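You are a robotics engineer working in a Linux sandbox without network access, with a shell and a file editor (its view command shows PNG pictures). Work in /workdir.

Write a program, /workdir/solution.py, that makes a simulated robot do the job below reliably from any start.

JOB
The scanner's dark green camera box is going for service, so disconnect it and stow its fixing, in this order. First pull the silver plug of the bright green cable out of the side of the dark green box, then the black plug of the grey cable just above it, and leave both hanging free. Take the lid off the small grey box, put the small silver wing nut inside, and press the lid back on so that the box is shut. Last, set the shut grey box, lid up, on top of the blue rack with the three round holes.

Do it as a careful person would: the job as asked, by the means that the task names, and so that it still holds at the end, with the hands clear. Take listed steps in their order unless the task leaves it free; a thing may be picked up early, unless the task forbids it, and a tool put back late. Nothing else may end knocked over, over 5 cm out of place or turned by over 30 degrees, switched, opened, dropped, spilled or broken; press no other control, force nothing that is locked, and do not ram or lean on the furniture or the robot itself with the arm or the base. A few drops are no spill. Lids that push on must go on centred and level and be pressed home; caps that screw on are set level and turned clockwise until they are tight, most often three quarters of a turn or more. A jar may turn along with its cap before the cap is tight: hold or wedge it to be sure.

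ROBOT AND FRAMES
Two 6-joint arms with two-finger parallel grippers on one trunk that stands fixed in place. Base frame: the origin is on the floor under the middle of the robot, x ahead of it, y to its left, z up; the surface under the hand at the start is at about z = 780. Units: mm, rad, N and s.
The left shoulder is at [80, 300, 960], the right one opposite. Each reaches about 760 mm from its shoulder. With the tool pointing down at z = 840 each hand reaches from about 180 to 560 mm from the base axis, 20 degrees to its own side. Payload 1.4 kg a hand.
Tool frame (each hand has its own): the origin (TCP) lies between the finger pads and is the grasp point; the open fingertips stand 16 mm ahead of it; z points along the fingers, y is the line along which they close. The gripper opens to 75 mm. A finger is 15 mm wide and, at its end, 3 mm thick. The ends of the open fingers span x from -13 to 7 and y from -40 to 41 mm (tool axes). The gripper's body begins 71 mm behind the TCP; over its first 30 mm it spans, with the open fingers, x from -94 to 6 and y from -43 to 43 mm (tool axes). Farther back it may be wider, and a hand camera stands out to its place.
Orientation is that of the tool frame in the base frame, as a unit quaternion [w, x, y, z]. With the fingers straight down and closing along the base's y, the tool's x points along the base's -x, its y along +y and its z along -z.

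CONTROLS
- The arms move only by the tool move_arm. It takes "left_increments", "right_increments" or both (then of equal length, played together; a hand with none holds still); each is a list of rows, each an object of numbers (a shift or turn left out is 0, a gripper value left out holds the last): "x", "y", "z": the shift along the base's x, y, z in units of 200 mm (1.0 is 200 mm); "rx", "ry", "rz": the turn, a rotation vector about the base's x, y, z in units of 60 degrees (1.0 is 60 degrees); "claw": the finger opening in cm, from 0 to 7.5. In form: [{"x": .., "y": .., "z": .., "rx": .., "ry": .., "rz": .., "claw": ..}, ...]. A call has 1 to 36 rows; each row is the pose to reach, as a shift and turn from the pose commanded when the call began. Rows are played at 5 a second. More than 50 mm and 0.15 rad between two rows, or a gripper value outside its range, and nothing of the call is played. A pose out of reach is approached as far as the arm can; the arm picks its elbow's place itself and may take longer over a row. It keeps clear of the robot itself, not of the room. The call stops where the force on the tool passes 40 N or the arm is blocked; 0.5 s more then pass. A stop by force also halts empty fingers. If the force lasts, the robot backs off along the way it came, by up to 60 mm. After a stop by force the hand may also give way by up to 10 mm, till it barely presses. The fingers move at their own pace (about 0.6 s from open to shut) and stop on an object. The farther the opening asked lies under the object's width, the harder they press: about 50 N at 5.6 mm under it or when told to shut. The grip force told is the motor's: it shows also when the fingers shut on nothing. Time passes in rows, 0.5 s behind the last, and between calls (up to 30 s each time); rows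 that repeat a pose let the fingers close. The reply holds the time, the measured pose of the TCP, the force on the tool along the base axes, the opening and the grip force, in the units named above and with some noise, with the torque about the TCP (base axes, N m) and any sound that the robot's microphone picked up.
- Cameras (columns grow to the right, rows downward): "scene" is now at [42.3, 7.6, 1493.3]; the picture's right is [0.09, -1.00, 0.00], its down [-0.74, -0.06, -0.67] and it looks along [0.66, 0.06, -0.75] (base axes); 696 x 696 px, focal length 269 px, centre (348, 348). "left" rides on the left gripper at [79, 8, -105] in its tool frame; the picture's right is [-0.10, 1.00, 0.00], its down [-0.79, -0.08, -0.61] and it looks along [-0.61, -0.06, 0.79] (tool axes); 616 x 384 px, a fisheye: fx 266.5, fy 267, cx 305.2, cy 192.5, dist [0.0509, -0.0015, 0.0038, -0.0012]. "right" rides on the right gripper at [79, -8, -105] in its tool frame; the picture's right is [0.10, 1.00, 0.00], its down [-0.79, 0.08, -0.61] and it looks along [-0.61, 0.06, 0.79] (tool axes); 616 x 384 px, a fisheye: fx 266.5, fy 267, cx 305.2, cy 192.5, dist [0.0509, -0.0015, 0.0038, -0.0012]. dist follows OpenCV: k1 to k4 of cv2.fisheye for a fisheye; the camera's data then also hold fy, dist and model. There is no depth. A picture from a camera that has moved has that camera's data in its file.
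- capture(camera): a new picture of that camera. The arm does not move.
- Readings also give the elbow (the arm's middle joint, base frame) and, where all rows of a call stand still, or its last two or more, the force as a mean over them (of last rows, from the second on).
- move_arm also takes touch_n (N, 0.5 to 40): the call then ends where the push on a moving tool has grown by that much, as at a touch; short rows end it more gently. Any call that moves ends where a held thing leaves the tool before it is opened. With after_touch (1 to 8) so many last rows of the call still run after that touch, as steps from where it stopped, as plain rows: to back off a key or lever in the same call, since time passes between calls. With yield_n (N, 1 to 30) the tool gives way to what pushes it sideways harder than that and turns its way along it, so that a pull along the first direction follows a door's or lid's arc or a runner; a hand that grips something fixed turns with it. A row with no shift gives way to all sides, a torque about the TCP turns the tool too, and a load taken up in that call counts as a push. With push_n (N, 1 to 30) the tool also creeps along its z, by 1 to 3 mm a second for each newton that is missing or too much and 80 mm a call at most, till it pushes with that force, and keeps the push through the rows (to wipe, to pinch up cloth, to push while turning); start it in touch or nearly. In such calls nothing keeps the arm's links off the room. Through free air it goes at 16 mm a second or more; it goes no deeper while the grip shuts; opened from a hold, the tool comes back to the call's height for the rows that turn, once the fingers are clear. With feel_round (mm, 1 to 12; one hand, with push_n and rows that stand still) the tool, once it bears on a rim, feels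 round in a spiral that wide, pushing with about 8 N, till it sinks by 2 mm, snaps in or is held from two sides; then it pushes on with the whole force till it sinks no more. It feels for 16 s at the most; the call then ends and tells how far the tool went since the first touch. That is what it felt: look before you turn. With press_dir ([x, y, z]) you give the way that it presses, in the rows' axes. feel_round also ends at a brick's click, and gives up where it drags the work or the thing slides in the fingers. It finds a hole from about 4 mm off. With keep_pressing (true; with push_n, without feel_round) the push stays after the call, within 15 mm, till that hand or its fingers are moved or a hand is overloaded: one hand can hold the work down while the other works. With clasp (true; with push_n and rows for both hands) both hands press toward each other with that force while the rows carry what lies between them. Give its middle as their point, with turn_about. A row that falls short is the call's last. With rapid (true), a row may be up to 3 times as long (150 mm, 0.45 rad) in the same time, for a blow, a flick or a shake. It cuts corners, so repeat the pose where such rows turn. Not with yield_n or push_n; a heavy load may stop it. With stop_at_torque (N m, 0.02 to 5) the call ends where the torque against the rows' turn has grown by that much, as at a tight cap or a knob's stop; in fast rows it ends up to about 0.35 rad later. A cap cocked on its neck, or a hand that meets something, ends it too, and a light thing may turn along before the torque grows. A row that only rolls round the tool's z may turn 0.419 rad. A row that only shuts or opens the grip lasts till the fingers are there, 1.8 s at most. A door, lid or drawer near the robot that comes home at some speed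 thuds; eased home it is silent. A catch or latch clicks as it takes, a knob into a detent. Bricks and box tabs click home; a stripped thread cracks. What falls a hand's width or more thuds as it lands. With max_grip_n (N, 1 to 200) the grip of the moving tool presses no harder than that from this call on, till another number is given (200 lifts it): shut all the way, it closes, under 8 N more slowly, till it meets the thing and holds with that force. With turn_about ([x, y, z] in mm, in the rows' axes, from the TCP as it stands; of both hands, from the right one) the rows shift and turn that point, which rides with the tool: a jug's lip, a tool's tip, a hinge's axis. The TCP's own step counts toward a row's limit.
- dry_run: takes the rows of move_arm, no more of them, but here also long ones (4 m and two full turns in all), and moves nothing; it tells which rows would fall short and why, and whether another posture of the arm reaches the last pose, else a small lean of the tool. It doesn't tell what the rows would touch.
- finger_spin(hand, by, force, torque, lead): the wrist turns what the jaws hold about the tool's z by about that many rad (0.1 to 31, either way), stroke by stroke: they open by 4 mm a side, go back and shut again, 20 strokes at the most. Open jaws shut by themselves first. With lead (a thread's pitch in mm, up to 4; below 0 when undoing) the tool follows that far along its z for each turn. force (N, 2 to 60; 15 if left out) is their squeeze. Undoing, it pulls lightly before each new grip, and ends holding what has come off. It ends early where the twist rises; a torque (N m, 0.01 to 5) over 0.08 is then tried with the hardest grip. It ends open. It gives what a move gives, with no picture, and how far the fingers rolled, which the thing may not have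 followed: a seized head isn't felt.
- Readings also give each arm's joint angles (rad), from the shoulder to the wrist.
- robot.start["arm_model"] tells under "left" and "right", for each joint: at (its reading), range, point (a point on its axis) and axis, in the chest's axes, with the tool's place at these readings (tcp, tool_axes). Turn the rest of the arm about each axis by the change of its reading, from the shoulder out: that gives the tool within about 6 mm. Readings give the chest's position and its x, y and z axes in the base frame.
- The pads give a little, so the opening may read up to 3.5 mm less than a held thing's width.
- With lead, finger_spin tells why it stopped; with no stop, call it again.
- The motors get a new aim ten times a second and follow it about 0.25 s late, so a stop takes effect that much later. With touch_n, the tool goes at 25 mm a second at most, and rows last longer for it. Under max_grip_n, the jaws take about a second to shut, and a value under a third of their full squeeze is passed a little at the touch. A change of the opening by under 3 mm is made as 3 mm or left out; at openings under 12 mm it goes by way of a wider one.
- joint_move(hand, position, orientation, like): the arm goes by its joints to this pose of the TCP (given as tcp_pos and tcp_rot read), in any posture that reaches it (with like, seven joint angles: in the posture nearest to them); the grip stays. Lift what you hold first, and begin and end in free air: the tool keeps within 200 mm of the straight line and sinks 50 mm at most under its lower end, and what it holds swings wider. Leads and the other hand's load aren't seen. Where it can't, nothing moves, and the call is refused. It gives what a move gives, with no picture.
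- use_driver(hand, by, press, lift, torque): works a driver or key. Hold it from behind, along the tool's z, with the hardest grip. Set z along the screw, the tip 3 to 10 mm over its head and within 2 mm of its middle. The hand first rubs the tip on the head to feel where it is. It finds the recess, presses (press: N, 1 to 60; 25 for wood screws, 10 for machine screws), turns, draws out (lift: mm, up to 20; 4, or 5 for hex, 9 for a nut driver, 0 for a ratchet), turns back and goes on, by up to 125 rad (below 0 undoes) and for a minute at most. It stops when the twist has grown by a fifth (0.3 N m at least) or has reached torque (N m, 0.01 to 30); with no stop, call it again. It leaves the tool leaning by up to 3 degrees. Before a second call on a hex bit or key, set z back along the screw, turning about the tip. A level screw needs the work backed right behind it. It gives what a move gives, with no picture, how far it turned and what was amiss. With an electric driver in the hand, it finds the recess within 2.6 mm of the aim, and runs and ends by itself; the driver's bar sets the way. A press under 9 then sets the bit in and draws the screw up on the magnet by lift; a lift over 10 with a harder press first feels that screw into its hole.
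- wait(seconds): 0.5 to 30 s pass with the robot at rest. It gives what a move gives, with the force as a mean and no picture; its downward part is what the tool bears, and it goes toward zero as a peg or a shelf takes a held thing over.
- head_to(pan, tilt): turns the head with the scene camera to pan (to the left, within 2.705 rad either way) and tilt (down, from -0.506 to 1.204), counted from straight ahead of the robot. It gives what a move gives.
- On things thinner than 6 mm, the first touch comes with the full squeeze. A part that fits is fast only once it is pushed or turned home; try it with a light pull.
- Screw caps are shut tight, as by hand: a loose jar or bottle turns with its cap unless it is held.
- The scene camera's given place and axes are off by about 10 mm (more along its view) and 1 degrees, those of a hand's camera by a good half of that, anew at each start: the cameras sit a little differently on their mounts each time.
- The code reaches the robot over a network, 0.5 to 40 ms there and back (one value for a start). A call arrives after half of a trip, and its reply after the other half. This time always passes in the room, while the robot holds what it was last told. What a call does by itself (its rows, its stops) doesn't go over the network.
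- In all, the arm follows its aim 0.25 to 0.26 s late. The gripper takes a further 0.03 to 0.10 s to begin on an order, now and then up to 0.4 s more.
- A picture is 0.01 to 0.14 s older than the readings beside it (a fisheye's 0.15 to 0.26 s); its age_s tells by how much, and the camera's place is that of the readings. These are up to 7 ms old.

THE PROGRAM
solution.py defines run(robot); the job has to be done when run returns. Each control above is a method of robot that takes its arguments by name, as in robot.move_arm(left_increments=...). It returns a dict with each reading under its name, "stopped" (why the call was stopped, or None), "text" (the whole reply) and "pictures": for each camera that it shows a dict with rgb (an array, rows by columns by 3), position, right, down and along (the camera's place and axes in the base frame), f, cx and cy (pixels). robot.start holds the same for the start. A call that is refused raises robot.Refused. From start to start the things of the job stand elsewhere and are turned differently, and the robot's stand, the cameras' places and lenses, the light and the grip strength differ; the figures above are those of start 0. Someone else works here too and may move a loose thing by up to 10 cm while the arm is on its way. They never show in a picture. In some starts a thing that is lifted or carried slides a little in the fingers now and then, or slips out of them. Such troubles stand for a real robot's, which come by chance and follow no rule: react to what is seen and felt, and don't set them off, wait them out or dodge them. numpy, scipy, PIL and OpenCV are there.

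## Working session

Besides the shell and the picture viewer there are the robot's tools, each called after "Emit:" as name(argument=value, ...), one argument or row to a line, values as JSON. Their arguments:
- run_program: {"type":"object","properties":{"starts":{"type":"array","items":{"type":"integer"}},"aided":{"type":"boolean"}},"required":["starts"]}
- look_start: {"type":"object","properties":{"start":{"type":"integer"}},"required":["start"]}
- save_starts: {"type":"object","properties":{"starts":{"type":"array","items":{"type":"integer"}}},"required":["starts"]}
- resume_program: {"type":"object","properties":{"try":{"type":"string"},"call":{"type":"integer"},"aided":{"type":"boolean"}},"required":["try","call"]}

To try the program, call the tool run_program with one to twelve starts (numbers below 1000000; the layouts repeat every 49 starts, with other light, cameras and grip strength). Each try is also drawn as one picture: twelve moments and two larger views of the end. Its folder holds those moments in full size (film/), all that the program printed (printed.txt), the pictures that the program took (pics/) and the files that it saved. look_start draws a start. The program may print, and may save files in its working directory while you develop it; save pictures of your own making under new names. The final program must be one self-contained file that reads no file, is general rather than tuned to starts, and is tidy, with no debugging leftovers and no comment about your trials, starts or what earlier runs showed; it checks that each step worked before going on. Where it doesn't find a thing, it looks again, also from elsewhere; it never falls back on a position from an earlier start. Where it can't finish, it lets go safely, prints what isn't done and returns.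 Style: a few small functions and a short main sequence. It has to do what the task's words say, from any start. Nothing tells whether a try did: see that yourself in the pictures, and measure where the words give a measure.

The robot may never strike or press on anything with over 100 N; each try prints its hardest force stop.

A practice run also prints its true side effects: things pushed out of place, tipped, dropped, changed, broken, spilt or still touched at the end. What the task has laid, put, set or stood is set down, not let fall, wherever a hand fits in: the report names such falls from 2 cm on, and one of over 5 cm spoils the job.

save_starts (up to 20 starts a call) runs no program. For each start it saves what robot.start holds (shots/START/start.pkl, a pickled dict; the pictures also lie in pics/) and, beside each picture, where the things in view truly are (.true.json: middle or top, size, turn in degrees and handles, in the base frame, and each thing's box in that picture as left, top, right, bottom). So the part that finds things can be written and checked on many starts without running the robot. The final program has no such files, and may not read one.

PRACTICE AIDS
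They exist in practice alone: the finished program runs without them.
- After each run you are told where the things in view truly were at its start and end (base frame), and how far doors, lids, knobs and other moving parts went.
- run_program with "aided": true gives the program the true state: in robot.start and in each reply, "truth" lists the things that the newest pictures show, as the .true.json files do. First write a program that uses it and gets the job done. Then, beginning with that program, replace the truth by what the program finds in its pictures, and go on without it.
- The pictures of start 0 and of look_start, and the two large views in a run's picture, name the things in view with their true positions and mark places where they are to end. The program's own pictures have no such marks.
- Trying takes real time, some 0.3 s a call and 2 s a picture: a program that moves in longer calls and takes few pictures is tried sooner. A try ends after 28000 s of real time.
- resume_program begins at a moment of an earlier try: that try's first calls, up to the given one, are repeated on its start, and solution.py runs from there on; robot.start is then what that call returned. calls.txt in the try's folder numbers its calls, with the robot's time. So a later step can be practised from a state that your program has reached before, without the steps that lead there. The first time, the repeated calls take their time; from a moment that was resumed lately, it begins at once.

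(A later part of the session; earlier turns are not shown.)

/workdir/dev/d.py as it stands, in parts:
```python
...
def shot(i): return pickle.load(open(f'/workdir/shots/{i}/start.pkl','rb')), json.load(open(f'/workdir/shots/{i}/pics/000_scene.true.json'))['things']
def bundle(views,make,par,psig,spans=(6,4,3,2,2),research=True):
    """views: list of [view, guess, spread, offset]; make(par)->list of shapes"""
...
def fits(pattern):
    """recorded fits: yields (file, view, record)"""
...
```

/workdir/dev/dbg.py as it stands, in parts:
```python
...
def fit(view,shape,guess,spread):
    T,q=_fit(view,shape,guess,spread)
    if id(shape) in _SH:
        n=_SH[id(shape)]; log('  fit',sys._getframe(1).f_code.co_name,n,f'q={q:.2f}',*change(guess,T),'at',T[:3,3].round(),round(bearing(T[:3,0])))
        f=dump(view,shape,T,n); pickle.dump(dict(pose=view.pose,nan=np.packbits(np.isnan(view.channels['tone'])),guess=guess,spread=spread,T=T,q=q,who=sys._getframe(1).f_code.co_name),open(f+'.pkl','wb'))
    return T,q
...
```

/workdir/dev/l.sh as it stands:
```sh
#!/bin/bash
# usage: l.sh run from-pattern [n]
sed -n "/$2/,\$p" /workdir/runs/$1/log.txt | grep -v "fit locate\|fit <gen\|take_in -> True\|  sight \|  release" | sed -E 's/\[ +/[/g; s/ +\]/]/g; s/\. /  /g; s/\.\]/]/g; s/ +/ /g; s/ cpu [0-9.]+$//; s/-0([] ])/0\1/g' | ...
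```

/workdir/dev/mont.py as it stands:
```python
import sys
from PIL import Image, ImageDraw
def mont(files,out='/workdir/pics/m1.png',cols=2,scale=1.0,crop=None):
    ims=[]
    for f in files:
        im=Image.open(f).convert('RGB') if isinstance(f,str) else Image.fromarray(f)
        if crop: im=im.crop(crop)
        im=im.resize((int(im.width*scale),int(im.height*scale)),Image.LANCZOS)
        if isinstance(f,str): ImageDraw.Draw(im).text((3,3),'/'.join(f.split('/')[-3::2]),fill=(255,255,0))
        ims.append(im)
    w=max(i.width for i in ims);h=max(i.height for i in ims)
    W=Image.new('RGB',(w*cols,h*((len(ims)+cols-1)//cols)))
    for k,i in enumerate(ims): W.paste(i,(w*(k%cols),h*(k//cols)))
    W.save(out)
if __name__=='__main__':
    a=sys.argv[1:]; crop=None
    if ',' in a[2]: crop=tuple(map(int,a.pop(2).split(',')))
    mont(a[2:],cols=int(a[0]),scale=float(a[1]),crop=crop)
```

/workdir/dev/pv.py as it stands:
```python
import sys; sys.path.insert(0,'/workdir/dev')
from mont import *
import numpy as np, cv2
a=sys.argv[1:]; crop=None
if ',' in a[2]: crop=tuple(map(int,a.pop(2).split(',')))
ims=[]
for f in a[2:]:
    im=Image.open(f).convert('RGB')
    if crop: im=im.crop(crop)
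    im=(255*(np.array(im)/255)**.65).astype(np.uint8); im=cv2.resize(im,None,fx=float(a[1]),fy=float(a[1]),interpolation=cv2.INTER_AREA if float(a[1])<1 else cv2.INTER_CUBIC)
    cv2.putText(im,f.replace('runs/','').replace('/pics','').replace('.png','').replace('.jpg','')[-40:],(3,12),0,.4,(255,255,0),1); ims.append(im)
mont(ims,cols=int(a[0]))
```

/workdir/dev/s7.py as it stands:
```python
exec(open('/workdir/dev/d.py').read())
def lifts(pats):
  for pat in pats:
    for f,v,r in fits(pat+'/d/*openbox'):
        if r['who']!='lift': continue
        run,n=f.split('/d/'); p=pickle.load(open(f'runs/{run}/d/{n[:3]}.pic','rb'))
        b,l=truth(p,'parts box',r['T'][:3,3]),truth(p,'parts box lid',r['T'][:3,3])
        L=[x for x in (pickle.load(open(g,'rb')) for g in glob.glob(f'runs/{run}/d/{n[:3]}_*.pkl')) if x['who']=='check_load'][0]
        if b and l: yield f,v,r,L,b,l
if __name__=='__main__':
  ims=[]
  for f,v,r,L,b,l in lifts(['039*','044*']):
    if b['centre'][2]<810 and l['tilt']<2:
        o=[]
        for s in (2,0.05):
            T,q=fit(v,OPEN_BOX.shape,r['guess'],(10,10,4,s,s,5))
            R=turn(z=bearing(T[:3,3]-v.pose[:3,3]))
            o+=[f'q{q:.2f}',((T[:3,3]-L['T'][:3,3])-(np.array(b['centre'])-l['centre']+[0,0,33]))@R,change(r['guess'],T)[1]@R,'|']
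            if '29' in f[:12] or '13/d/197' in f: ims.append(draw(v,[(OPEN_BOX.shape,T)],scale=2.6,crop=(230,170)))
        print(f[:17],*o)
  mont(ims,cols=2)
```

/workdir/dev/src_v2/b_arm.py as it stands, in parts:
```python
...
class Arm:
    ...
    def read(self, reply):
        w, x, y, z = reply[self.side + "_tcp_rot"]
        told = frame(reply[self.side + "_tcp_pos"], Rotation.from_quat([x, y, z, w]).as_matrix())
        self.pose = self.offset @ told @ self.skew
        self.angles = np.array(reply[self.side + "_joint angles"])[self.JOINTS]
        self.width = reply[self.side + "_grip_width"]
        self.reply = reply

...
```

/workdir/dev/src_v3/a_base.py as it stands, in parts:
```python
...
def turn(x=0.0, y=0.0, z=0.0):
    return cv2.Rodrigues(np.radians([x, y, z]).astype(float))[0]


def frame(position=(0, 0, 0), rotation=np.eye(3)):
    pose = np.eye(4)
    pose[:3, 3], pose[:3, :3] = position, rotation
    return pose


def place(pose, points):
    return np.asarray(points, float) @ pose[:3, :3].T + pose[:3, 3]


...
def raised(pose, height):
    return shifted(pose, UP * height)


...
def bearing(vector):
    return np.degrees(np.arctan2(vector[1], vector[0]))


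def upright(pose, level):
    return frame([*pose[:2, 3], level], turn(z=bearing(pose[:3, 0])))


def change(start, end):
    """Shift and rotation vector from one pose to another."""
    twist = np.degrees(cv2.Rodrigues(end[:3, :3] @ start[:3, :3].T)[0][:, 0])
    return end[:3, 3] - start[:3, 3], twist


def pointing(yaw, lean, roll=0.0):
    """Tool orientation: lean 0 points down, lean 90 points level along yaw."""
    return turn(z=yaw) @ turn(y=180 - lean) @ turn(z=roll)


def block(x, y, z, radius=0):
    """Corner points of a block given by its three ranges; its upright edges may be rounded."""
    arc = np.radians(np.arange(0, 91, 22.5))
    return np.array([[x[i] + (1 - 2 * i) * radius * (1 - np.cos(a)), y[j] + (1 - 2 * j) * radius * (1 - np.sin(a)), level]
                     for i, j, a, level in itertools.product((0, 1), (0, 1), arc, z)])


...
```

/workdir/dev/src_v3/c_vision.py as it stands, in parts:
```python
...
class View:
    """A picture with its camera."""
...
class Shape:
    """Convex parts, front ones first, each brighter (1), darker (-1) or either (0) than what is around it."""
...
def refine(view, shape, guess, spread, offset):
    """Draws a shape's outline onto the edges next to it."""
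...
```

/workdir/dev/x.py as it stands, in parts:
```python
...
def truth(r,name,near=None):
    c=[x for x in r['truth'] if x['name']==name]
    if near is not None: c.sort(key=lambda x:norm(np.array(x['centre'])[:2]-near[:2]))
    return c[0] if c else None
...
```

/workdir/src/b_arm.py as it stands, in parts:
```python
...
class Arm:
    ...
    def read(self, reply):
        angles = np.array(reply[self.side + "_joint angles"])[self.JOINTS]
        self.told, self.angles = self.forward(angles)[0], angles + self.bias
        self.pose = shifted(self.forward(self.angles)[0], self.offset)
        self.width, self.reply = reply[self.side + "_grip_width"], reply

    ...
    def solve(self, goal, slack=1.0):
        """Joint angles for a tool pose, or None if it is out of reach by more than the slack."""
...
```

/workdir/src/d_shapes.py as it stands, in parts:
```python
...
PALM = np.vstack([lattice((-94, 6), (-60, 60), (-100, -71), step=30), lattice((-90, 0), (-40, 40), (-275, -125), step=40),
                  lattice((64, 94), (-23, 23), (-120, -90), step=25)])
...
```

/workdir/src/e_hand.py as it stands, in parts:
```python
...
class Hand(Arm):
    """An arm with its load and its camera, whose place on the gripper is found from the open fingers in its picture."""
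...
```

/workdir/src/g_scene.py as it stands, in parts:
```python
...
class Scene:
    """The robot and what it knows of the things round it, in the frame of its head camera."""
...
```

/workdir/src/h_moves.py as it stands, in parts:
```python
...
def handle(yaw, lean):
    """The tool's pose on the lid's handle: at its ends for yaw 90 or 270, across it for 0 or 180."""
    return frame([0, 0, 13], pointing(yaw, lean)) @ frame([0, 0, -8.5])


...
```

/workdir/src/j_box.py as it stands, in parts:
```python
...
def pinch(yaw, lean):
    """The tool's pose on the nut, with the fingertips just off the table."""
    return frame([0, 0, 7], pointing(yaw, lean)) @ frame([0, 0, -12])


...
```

View /workdir/pics/m1.png

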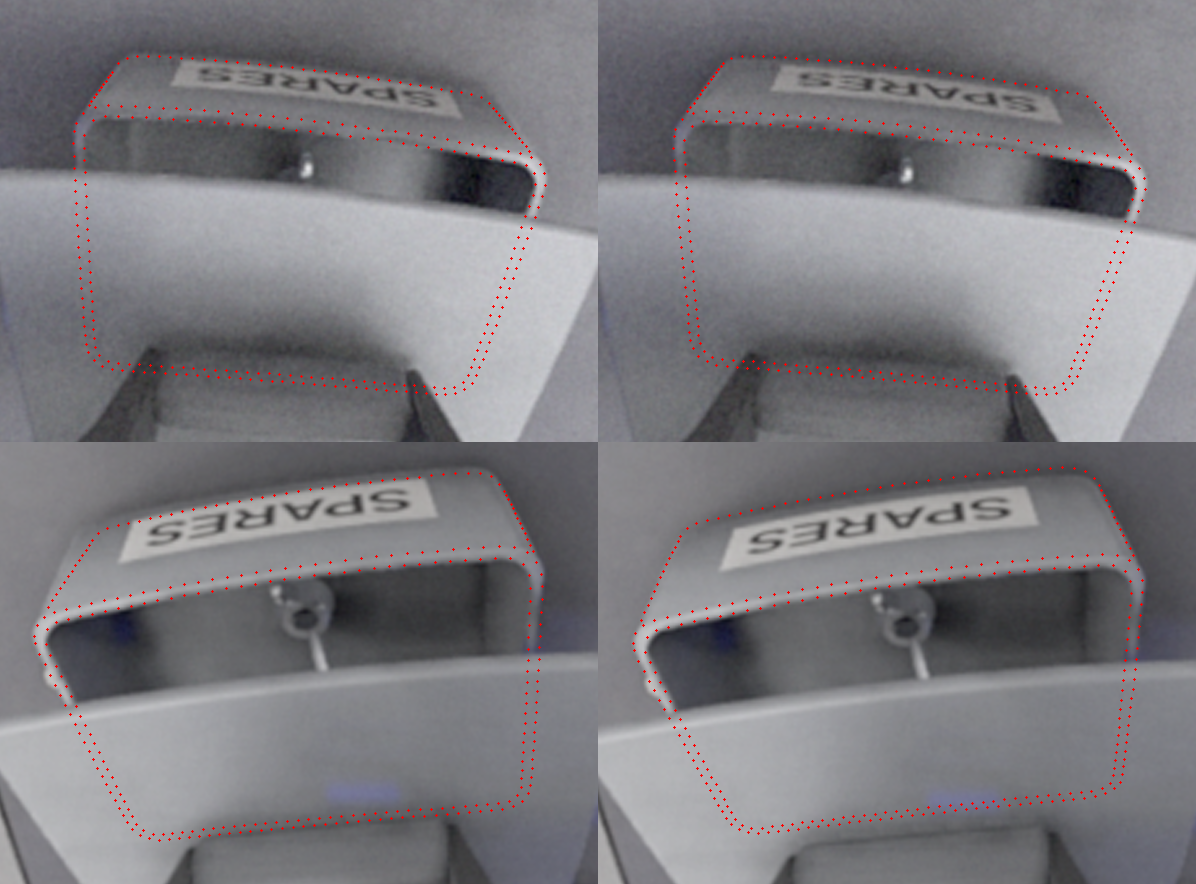

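```bash
cd /workdir; cat > dev/s8.py <<'E'
exec(open('/workdir/dev/s7.py').read().split("if __name__")[0])
A=list(lifts(['037*','039*','044*']))
def make(p): return [Shape("tone", 3, (block((-p[0],p[0]),(-p[1],p[1]),(0,0),p[2]), -1), (block((-p[3],p[3]),(-p[4],p[4]),(0,0),p[5]), 1), (np.vstack([block((-p[3],p[3]),(-p[4],p[4]),(0,0),p[5]),block((-p[3]+p[7],p[3]-p[7]),(-p[4]+p[7],p[4]-p[7]),(-p[6],-p[6]),p[5])]), 0))]
V=[[v,r['guess'],(10,10,4,.05,.05,5),None] for f,v,r,L,b,l in A if b['centre'][2]<810 and l['tilt']<2]
p=bundle(V,make,[52.5,35,5.5,55,37.5,8,44.5,0],[.3,.3,1,.01,.01,1,2,1],spans=(3,2,2,2))
sh=make(p)[0]
for f,v,r,L,b,l in A:
    T,q=fit(v,sh,r['guess'],(10,10,4,.05,.05,5)); R=turn(z=bearing(T[:3,3]-v.pose[:3,3]))
    print(f[:17],'open' if b['centre'][2]<810 else 'SHUT',l['tilt'],f'q{q:.2f}',((T[:3,3]-L['T'][:3,3])-(np.array(b['centre'])-l['centre']+[0,0,33]))@R,round((bearing(T[:3,0])-bearing(L['T'][:3,0])-b['yaw']+l['yaw']+90)%180-90,1))
E
python3 dev/s8.py
```

```text
3 [52.6 34.8  7.3 55.  37.5  7.6 46.  -0. ] 0.44
2 [52.7 34.7  7.4 55.  37.5  7.8 46.4 -0.1] 0.29
2 [52.7 34.8  7.3 55.  37.5  7.8 46.5 -0.2] 0.27
2 [52.7 34.8  7.4 55.  37.5  7.8 46.4 -0.2] 0.25
037_start0/d/056_ SHUT 0 q0.46 [ 14.2  -8.6 -44.4] 0.4
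037_start0/d/092_ open 1 q0.86 [-1.  -0.2 -0.2] 0.1
037_start0/d/175_ open 1 q0.96 [-0.4 -0.8  1. ] -3.1
037_start0/d/187_ open 2 q0.91 [-0.5 -1.1  0.7] -0.8
037_start0/d/198_ open 1 q0.97 [-2.1  0.5  0.4] -1.2
037_start0/d/209_ open 3 q0.90 [ 0.5  0.1 -0.6] -0.8
037_start0/d/259_ open 0 q0.77 [-0.3 -0.5 -0.7] -0.7
037_start0/d/270_ open 0 q0.86 [-0.7 -0.5 -0.5] -0.2
037_start0/d/281_ open 0 q0.91 [-0.4 -0.2 -0.3] 0.7
037_start0/d/292_ open 1 q0.77 [-0.1 -0.  -0.6] 0.0
037_start0/d/343_ open 0 q0.77 [-0.3  0.8 -1.7] -0.8
037_start0/d/354_ open 2 q0.82 [ 1.   1.5 -1. ] -1.4
037_start0/d/365_ open 2 q0.83 [-0.3  0.2 -1.7] -1.2
037_start0/d/375_ SHUT 1 q0.54 [ 13.   -7.5 -44.6] 0.6
039_start1/d/054_ SHUT 1 q0.52 [ 15.3  -9.  -42. ] 0.7
039_start1/d/098_ SHUT 0 q0.36 [ 14.9  -8.7 -41.5] 0.5
039_start1/d/141_ SHUT 1 q0.45 [  2.1   1.5 -22.3] -0.1
039_start1/d/185_ SHUT 1 q0.37 [ 15.5  -8.9 -41.6] 0.5
039_start1/d/227_ SHUT 0 q0.42 [ 15.2  -8.8 -41.8] 0.5
039_start1/d/269_ open 0 q0.89 [ 0.6 -0.8 -0.8] -0.0
039_start1/d/353_ open 1 q0.81 [ 0.3  0.9 -1.1] -0.6
039_start1/d/365_ open 1 q0.85 [ 2.4  0.2 -2.2] -0.1
039_start1/d/373_ SHUT 3 q0.43 [ 16.   -9.2 -42.1] 0.5
039_start13/d/059 SHUT 1 q0.54 [ 14.5 -10.9 -30.7] -0.1
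039_start5/d/064_ SHUT 0 q0.44 [ -4.6   4.3 -32.1] -1.0
039_start5/d/103_ open 3 q0.61 [ 2.9  3.7 -1.6] -3.2
039_start5/d/198_ open 1 q0.86 [-1.1  0.1 -0.4] 0.7
039_start5/d/209_ SHUT 1 q0.33 [ 24.3  -7.6 -34.9] -0.1
039_start8/d/058_ SHUT 0 q0.57 [ 21.4 -11.9 -33.8] 0.4
039_start8/d/090_ open 0 q0.86 [-0.3  0.7 -0.2] 0.4
039_start8/d/176_ open 0 q0.90 [ 0.1  1.2 -1. ] -0.6
039_start8/d/191_ open 2 q0.87 [ 1.2  0.2 -1.6] 0.6
039_start8/d/202_ SHUT 2 q0.54 [ 10.8  -6.1 -34.2] 0.4
044_start11/d/058 SHUT 1 q0.48 [ 23.2 -12.6 -34.7] -0.1
044_start11/d/085 open 1 q0.92 [ 0.7  0.5 -1.5] 0.3
044_start11/d/197 open 1 q0.92 [-0.8  0.4 -0.5] -0.4
044_start11/d/209 open 0 q0.62 [-2.2 -0.6  1.3] 0.1
044_start11/d/220 SHUT 2 q0.33 [ 17.9   8.2 -31.7] -0.7
044_start13/d/061 SHUT 0 q0.54 [ 19.4  12.  -34.3] 0.1
044_start13/d/089 open 2 q0.66 [-0.9  0.2 -1.4] 1.2
044_start13/d/197 open 1 q0.59 [-0.9  0.4 -0.3] -0.1
044_start13/d/209 open 3 q0.55 [-1.8  2.2  0.9] -0.8
044_start13/d/221 open 3 q0.56 [-1.9  4.1  2. ] -1.6
044_start13/d/233 open 5 q0.59 [-2.9  4.6  1.1] -2.5
044_start13/d/279 open 0 q0.65 [ 1.6 -1.3 -1.6] 1.1
044_start13/d/289 SHUT 2 q0.56 [  1.1  -1.5 -22.7] 0.4
044_start16/d/060 SHUT 0 q0.44 [ 15.1  -9.1 -41.3] 0.3
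044_start2/d/059_ SHUT 0 q0.44 [ 12.9  -8.2 -39. ] 0.2
044_start2/d/090_ open 0 q0.93 [-2.6 -1.5 -0.1] 2.0
044_start2/d/176_ open 1 q1.01 [-0.8 -0.1 -0.4] 1.1
044_start2/d/188_ open 1 q0.83 [ 0.9 -0.4 -1.8] 0.9
044_start2/d/199_ SHUT 1 q0.40 [ 14.9  -8.5 -35.3] 0.6
044_start29/d/067 SHUT 0 q0.39 [ 13.1   7.9 -39.5] -0.1
044_start29/d/101 open 2 q0.92 [-0.  -0.4 -1.5] 0.5
044_start29/d/295 open 1 q0.91 [ 0.3 -0.8 -0.4] 0.9
044_start29/d/307 open 3 q0.70 [-3.4 -3.1  2.1] 1.5
044_start29/d/319 open 4 q0.75 [-3.2 -4.9  2.9] 2.7
044_start29/d/333 open 6 q0.71 [-5.7 -4.4  3.5] 4.0
044_start3/d/061_ SHUT 1 q0.45 [ 14.4  -9.3 -41. ] 0.0
044_start3/d/088_ open 1 q0.84 [ 0.5 -0.8 -1. ] 1.2
```

```bash
cd /workdir; cat > dev/s9.py <<'E'
exec(open('/workdir/dev/s7.py').read().split("if __name")[0])
A=list(lifts(['037*','039*','044*']))
for h in (44.5,46.4):
  o={True:[],False:[]}
  for f,v,r,L,b,l in A:
    T,q=refine(v,Shape("tone",3,(block((-55,55),(-37.5,37.5),(-h,0),8),0)),L['T'],np.array([.15]*3+[.3]*3),np.zeros(6))
    o[b['centre'][2]<810].append(int(q*100))
  print(h,'open',o[True],'\n shut',o[False])
E
python3 dev/s9.py
```

```text
44.5 open [27, 36, 24, 17, 17, 47, 10, 39, 28, 25, 32, 22, 37, 44, 44, 25, 25, 39, 32, 44, 43, 36, 8, 44, 44, 41, 44, 29, 45, 55, 27, 36, 36, 37, 10, 36, 2, 27] 
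 shut [50, 55, 62, 75, 74, 47, 55, 60, 36, 70, 81, 52, 78, 56, 54, 36, 60, 52, 48, 68, 56, 55]
46.4 open [30, 21, 24, 21, 17, 40, 41, 44, 40, 22, 32, 41, 37, 37, 28, 22, 13, 32, 28, 17, 18, 40, 9, 41, 45, 37, 45, 40, 33, 56, 21, 24, 16, 14, 16, 30, 6, 34] 
 shut [48, 33, 37, 54, 64, 41, 53, 37, 40, 48, 44, 53, 30, 56, 37, 36, 42, 50, 46, 54, 40, 26]
```

```bash
cd /workdir; dev/l.sh 044_start29 "STEP take" 58 | grep -v "STEP let\|FAILED\|check_load\|fit lift" | cut -c1-140; grep "  sight left box" runs/044_start{2,3,11,13}/log.txt | sed -E 's/ +/ /g'
```

```text
[42 52s] STEP take the lid off the box
[50 65s] TRUE lid [100, 666, 835] -45.0 0 | box [100, 666, 802] -45.0 0
[50 65s] cheapest -> (left, 270, 20, [400 300 825] [0 0 -119.6]) 
[57 76s] fit sight box q=0.78 [-6.5 -8 5.2] [0 -4.5 1.8] at [427 352 830] -44
[60 79s] fit sight box q=0.78 [0.3 -2.3 1.4] [0.3 -0.1 -0.1] at [434 358 826] -45
[63 83s] close_on left box [4.3 -0.9 19.8] [159.9 0 -89.8] (44, 54) -> | now [430.1 359.9 844.3] [179.9 19.9 -135.2] w 48.9 
[67 86s] TRUE box [419, 349, 837] -45.0 0 | lid [419, 349, 870] -45.0 0
[67 86s] lift left True -> True | now [431.4 359.8 879.6] [179.8 20.1 -135] w 48.9
[72 94s] TRUE box [384, 288, 828] -119.0 1 | lid [385, 288, 861] -119.0 1
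[75 98s] set_down left [400 300 825] [0 0 -119.6] -> | now [399.1 299.7 844.6] [179.2 20.2 150.4] w 48.9 
[83 109s] TRUE box [387, 286, 804] -119.0 0 | lid [387, 286, 836] -119.0 0
[83 109s] fit sight box q=0.59 [-17.2 2.7 3.4] [4.8 5.6 0.6] at [385 300 829] -119
[90 120s] note None pop []
[92 124s] prise left right -> True | now [397.2 300 881.4] [179.6 19.8 151] w 48.9 
[92 124s] BRACE 4 6,-3,-1,-5,2, 3,-2,-2,-2,1, 2,-4,-2,-2,1, -37,-7,-21,33,6,
[101 136s] TRUE box [390, 294, 802] -119.0 0 | lid [383, 288, 868] -119.0 2
[101 136s] lift left False -> False | now [400.4 302.4 876.2] [-177.1 13.4 151.6] w 48.9 
[101 136s] cheapest -> [525 500 780] [0 0 -66.8] 
[106 145s] TRUE lid [501, 496, 820] -67.0 5
[108 147s] set_down left [525 500 780] [0 0 -66.8] -> | now [522.9 500.4 797.5] [-179.6 18.9 -156.5] w 48.9 
[112 152s] STEP put the wing nut in the box
[124 171s] TRUE lid [503, 497, 790] -67.0 0
[124 171s] fit sight openbox q=0.92 [-1.1 2.5 -9.5] [-0.5 7 -0.1] at [403 308 815] -119
[129 175s] nut s=0.39 [-7 0 0] at [309 434 780] 68
[138 190s] fit sight openbox q=0.88 [0.5 -0.1 -0.7] [0.1 -0.1 0] at [404 305 824] -119
[140 193s] note None None ['left hand out of reach, approa']
[142 194s] note None None ['left hand out of reach, approa']
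[143 195s] note None None ['left hand out of reach, approa']
[147 198s] nut s=0.02 [13 -27 0] at [204 433 780] 100
[167 228s] fit sight openbox q=1.01 [2.1 -4.4 -0.1] [-0.1 -0.1 0.3] at [404 304 825] -119
[176 236s] nut s=0.09 [10 -27 0] at [452 343 780] 116
[193 269s] fit sight openbox q=1.01 [4.9 28.5 0.5] [0.1 0.1 -2.7] at [402 308 826] -119
[202 277s] nut s=0.03 [39 18 0] at [618 189 780] 140
[213 294s] fit sight openbox q=0.99 [-0.1 0.6 -0.6] [-0.4 -0.5 -0.3] at [397 280 824] -117
[215 298s] note None None ['left hand out of reach, approa']
[218 300s] note stopped in row 1 (left hand): the force on the tool passed its limit at 40 N (the readings are from after the stop); the com
[219 301s] note stopped in row 1 (left hand): the force on the tool passed its limit at 40 N (the readings are from after the stop); the com
[225 312s] STEP put the wing nut in the box
[237 326s] fit sight openbox q=0.93 [-5.4 -22.4 -0.2] [0.2 0.7 2.8] at [398 283 825] -116
[242 330s] nut s=0.68 [-6 -1 0] at [309 433 780] 68
[242 330s] cheapest 45 -> ([-3 0.8 18.6] [180 15 165], [403.8 305 782] [0 0 -13.9]) 
[247 335s] nut s=0.59 [-1 1 0] at [308 434 780] 64
[253 341s] close_on left wing nut [1.8 0 18.8] [-176 -14.5 164.5] (1, 42) -> | now [307.9 431.1 797] [179.9 15.1 -127.2] w 12.8 
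[259 350s] set_down left [403.8 305 782] [0 0 -13.9] -> | now [401.6 306.8 799.3] [180 15 151.1] w 12.8 
[269 364s] TRUE box [391, 296, 802] -119.0 0 | nut [390, 299, 794] 167.0 0
[269 364s] speckle [404.8 307.2 825] [0 0 -119] -> 0.49 
[269 364s] STEP press the lid on
[272 367s] cheapest -> (left, 90, 20, [405 307.3 825] [0 0 -119.1]) 
runs/044_start2/log.txt:[75 111s] sight left box [ 449.8 -326.9 826.2] [ -0.3 0.1 -57.9] 12 -> | off [ 19.5 11.4 -38.2] [1.3 3.1 2.3] 
runs/044_start3/log.txt:[76 103s] sight left box [ 503.5 -200.1 826.2] [ 0.6 -0.2 -48.9] 12 -> | off [ 15.3 4.1 -20.5] [6. 0.9 0.6] 
runs/044_start11/log.txt:[48 70s] sight left box [483.8 90.1 825. ] [ 0. 0. -89.3] 12 -> | off [18.5 0.6 4.5] [-3.1 -4. 1. ] 
runs/044_start11/log.txt:[51 73s] sight left box [483.8 90.1 825. ] [ 0. 0. -89.3] 4 -> | off [19.5 2.6 2.4] [-3.5 -3.6 1.2] 
runs/044_start11/log.txt:[249 320s] sight left box [452.6 174.1 825. ] [ 0. 0. -128.5] 12 -> | off [18.8 4.7 7.3] [-2.7 -3.8 0.3] 
runs/044_start11/log.txt:[253 323s] sight left box [452.6 174.1 825. ] [ 0. 0. -128.5] 4 -> | off [18.8 5. 9.6] [-2.3 -3.8 -0.1] 
runs/044_start13/log.txt:[76 108s] sight left box [ 327. -352.1 826.6] [ -0.3 -0.9 -67.6] 12 -> | off [ -8. 3.1 -31.7] [ 4.9 -2.2 2.3] 
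```

```bash
cd /workdir; rm -f pics/m1.png; python3 dev/pv.py 3 1.1 130,20,500,290 runs/044_start3/d/076*.jpg runs/044_start16/d/077*.jpg  runs/044_start2/d/07*.jpg runs/044_start13/d/07*.jpg runs/044_start29/d/381*.jpg runs/044_start29/d/08*.jpg
```

```text
(no output)
```

View /workdir/pics/m1.png

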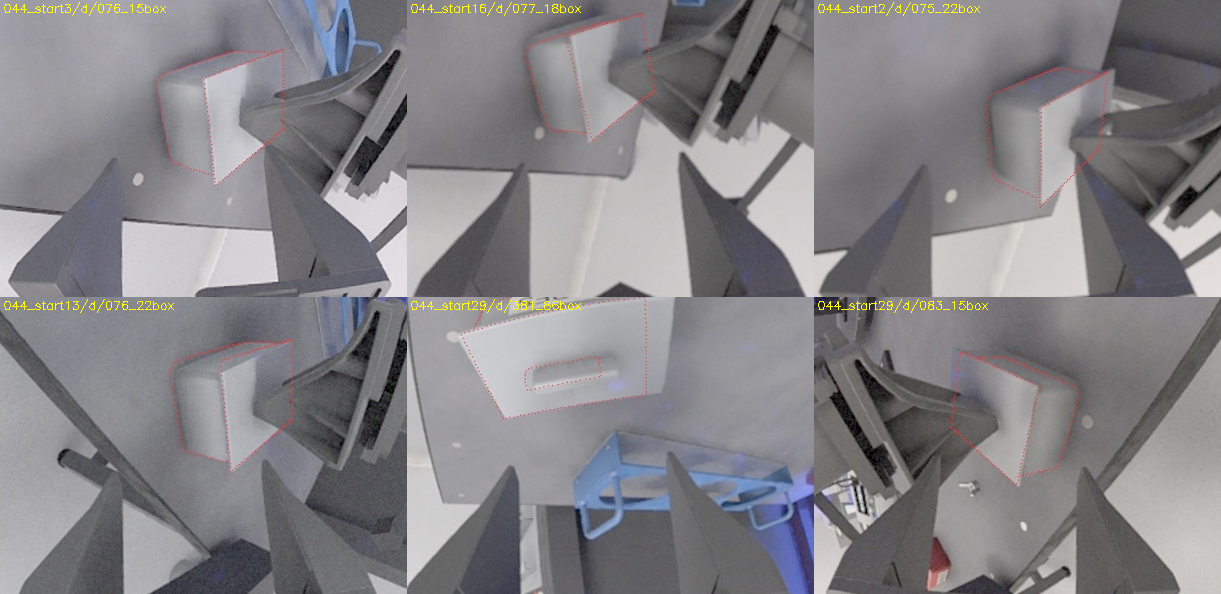

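```bash
cd /workdir; cat > dev/s10.py <<'E'
exec(open('/workdir/dev/d.py').read())
for pat in ['039*','044*']:
  for d in sorted(glob.glob('runs/'+pat)):
    for g in sorted(glob.glob(d+'/prise_*.pkl'))[:1]:
        n=int(g.split('_')[-1][:-4])-1
        class U(pickle.Unpickler):
            def persistent_load(s,i): return None
        a,h=U(open(g,'rb')).load(); H=Hand.__new__(Hand); H.__dict__.update(h)
        for f,v,r in fits(d[5:]+f'/d/{n:03d}_*box'):
            p=pickle.load(open(f'{d}/d/{n:03d}.pic','rb')); b=truth(p,'parts box',r['T'][:3,3])
            T=View(p).pose@inv(v.pose)@r['T']
            print(f[:11],H.side,'picture-frame box error',place(T,[0,0,-23])-b['centre'],change(upright(T,0),T)[1],'off',*change(H.told,H.pose),'cal',*change(H.mount,H.camera),round(H.certainty,2),'ang',H.angles,'stretch',round(norm(place(H.told,H.wrist)-[*H.points[0,:2],H.points[1,2]])),np.array(h['reply'][H.side+'_tcp_pos'])-H.told[:3,3])
print(H.limits.T.round(2).tolist(),H.wrist,H.points)
E
python3 dev/s10.py | sed -E 's/ +/ /g'
```

```text
044_start11 right picture-frame box error [-3.6 12.3 9.3] [ 4.2 -0.2 0.1] off [29. 7. -9.2] [-4.5 -0. 4.3] cal [11.3 -0.5 -5.4] [ 0.4 -0.3 -0. ] 0.81 ang [ 1. 0.4 2.2 -0.4 1.6 -1.6] stretch 310 [-0.4 0.1 -0.7]
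044_start13 left picture-frame box error [-17. -14. 34.9] [-5.5 2.5 -0.2] off [ -8. 3.1 -31.8] [ 4.9 -2.1 2.3] cal [ 7.8 2.2 -3.9] [-0.4 0.4 -0. ] 0.78 ang [ 1.3 0.7 1.8 -0.2 1.7 -1.5] stretch 396 [ 0. -0.5 0.3]
044_start2/ left picture-frame box error [-15. -22.1 36.4] [-1.7 -2.8 0. ] off [ 19.5 11.4 -38.2] [1.3 3.1 2.3] cal [ 1.8 2.8 -4. ] [-0.1 0.2 -0.1] 0.97 ang [ 1.1 0.8 1.6 -0.1 1.7 -1.5] stretch 429 [ 0.1 0.4 -0.5]
044_start29 right picture-frame box error [-7.7 23.9 -6.5] [3.5 5.3 0. ] off [10.7 2.4 0.2] [-4.7 -5.6 -0.6] cal [ 9.2 -2. -9.2] [ 0.4 -0.2 0.2] 0.75 ang [ 1.2 0.6 1.8 -0.3 1.7 -1.6] stretch 383 [ 0.1 -0.2 -0.5]
044_start3/ left picture-frame box error [ -4.4 -19.7 26.9] [-6. -1.2 -0.1] off [ 15.3 4.1 -20.5] [6. 0.9 0.6] cal [-1.6 1. -7.6] [-0.1 0.8 -0.3] 0.95 ang [ 1. 0.6 1.9 -0.2 1.7 -1.5] stretch 359 [0.3 0. 0.4]
[[-2.58, -1.54, 0.03, -1.54, 0.03, -2.06], [3.02, 2.06, 3.05, 1.54, 3.11, 2.06]] [ -44. -0.5 -240.3] [[ 59.9 300.1 919. ]
 [ 79.9 300. 959.9]
 [ 198.6 299.5 1195.7]
 [ 440.9 298.4 1125.8]
 [ 481.2 298.3 1052.2]
 [ 442.1 298.2 1016.5]]
```

```bash
cd /workdir; cat > dev/s11.py <<'E'
exec(open('/workdir/dev/d.py').read())
class R: start=shot(3)[0]
sc=Scene(R); L,Rr=sc.hands
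def st(h,p): return round(norm(place(p, h.wrist) - [*h.points[0, :2], h.points[1, 2]]))
p=frame([504.1,-202.9,782],turn(z=100.7))@frame([6.7,3.9,16.2],Rotation.from_euler('xyz',[180,40,30],degrees=True).as_matrix())
print([(st(L,raised(p,u)),L.solve(raised(p,u))) for u in (0,25,60)])
p=frame([769,-162,871],turn(z=-76))@handle(90,64); print([(st(Rr,raised(p,u)),Rr.solve(raised(p,u))) for u in (0,35)])
for lean in (35,40,45,50,55):
    o=[]
    for r in range(400,760,40):
        p=frame([60+r-55,300,803],pointing(0,lean,90))@frame([0,0,-15]); o.append(f"{r}:{st(L,p) if L.solve(p) is not None else '-'}")
    print('brace',lean,*o)
for lean in (0,5,15,25,33,40,46):
    o=[]
    for r in range(200,760,40):
        p=frame([60+r,300,780])@pinch(0,lean); o.append(f"{r}:{st(L,p) if L.solve(p) is not None else '-'}")
    print('nut',lean,*o,'low',round(place(p,PALM)[:,2].min()-780))
E
python3 dev/s11.py; rm -f pics/m1.png; python3 dev/pv.py 3 2 210,60,410,220 runs/044_start29/d/{129,242,247}*nut.jpg; grep -h " nut s=" runs/0{39,44}*/log.txt | sed -E 's/.*s=([0-9.-]+).*/\1/' | sort -n | tr '\n' ' '; grep -h "TRUE.*nut" runs/044_start1[13]/log.txt | sed -E 's/.*nut (\[[^]]*\] [-0-9.]+).*/\1/' | grep 790 | tr '\n' ' '
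```

```text
[(545, None), (548, None), (554, None)]
[(524, array([ 0.2,  1.2,  0.7,  0.1,  1.5, -0. ])), (530, array([ 0.2,  1.2,  0.6,  0.3,  1.5, -0. ]))]
brace 35 400:210 440:248 480:286 520:325 560:365 600:404 640:444 680:483 720:523
brace 40 400:190 440:228 480:267 520:306 560:346 600:385 640:425 680:464 720:504
brace 45 400:172 440:210 480:249 520:289 560:328 600:368 640:407 680:447 720:487
brace 50 400:156 440:194 480:234 520:273 560:312 600:352 640:392 680:432 720:471
brace 55 400:143 440:181 480:220 520:260 560:299 600:339 640:378 680:418 720:458
nut 0 200:257 240:295 280:334 320:373 360:412 400:451 440:491 480:530 520:- 560:- 600:- 640:- 680:- 720:- low 90
nut 5 200:237 240:275 280:313 320:352 360:391 400:430 440:469 480:509 520:- 560:- 600:- 640:- 680:- 720:- low 89
nut 15 200:195 240:232 280:270 320:308 360:347 400:386 440:425 480:465 520:504 560:- 600:- 640:- 680:- 720:- low 81
nut 25 200:153 240:189 280:226 320:264 360:303 400:342 440:381 480:420 520:459 560:499 600:- 640:- 680:- 720:- low 60
nut 33 200:118 240:153 280:190 320:228 360:267 400:306 440:345 480:385 520:424 560:464 600:504 640:- 680:- 720:- low 41
nut 40 200:- 240:122 280:159 320:198 360:237 400:276 440:315 480:355 520:395 560:434 600:474 640:514 680:- 720:- low 25
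nut 46 200:- 240:- 280:134 320:173 360:212 400:252 440:291 480:331 520:371 560:411 600:450 640:490 680:530 720:- low 10
0.01 0.01 0.02 0.02 0.03 0.09 0.39 0.48 0.52 0.56 0.59 0.60 0.60 0.63 0.67 0.68 0.70 0.72 0.74 0.78 0.79 0.83 1.00 1.05 1.08 1.22 1.28 [558, 258, 790] -45.0 [509, 298, 790] -38.0 [477, -320, 790] -57.0 [511, -244, 790] -40.0 
```

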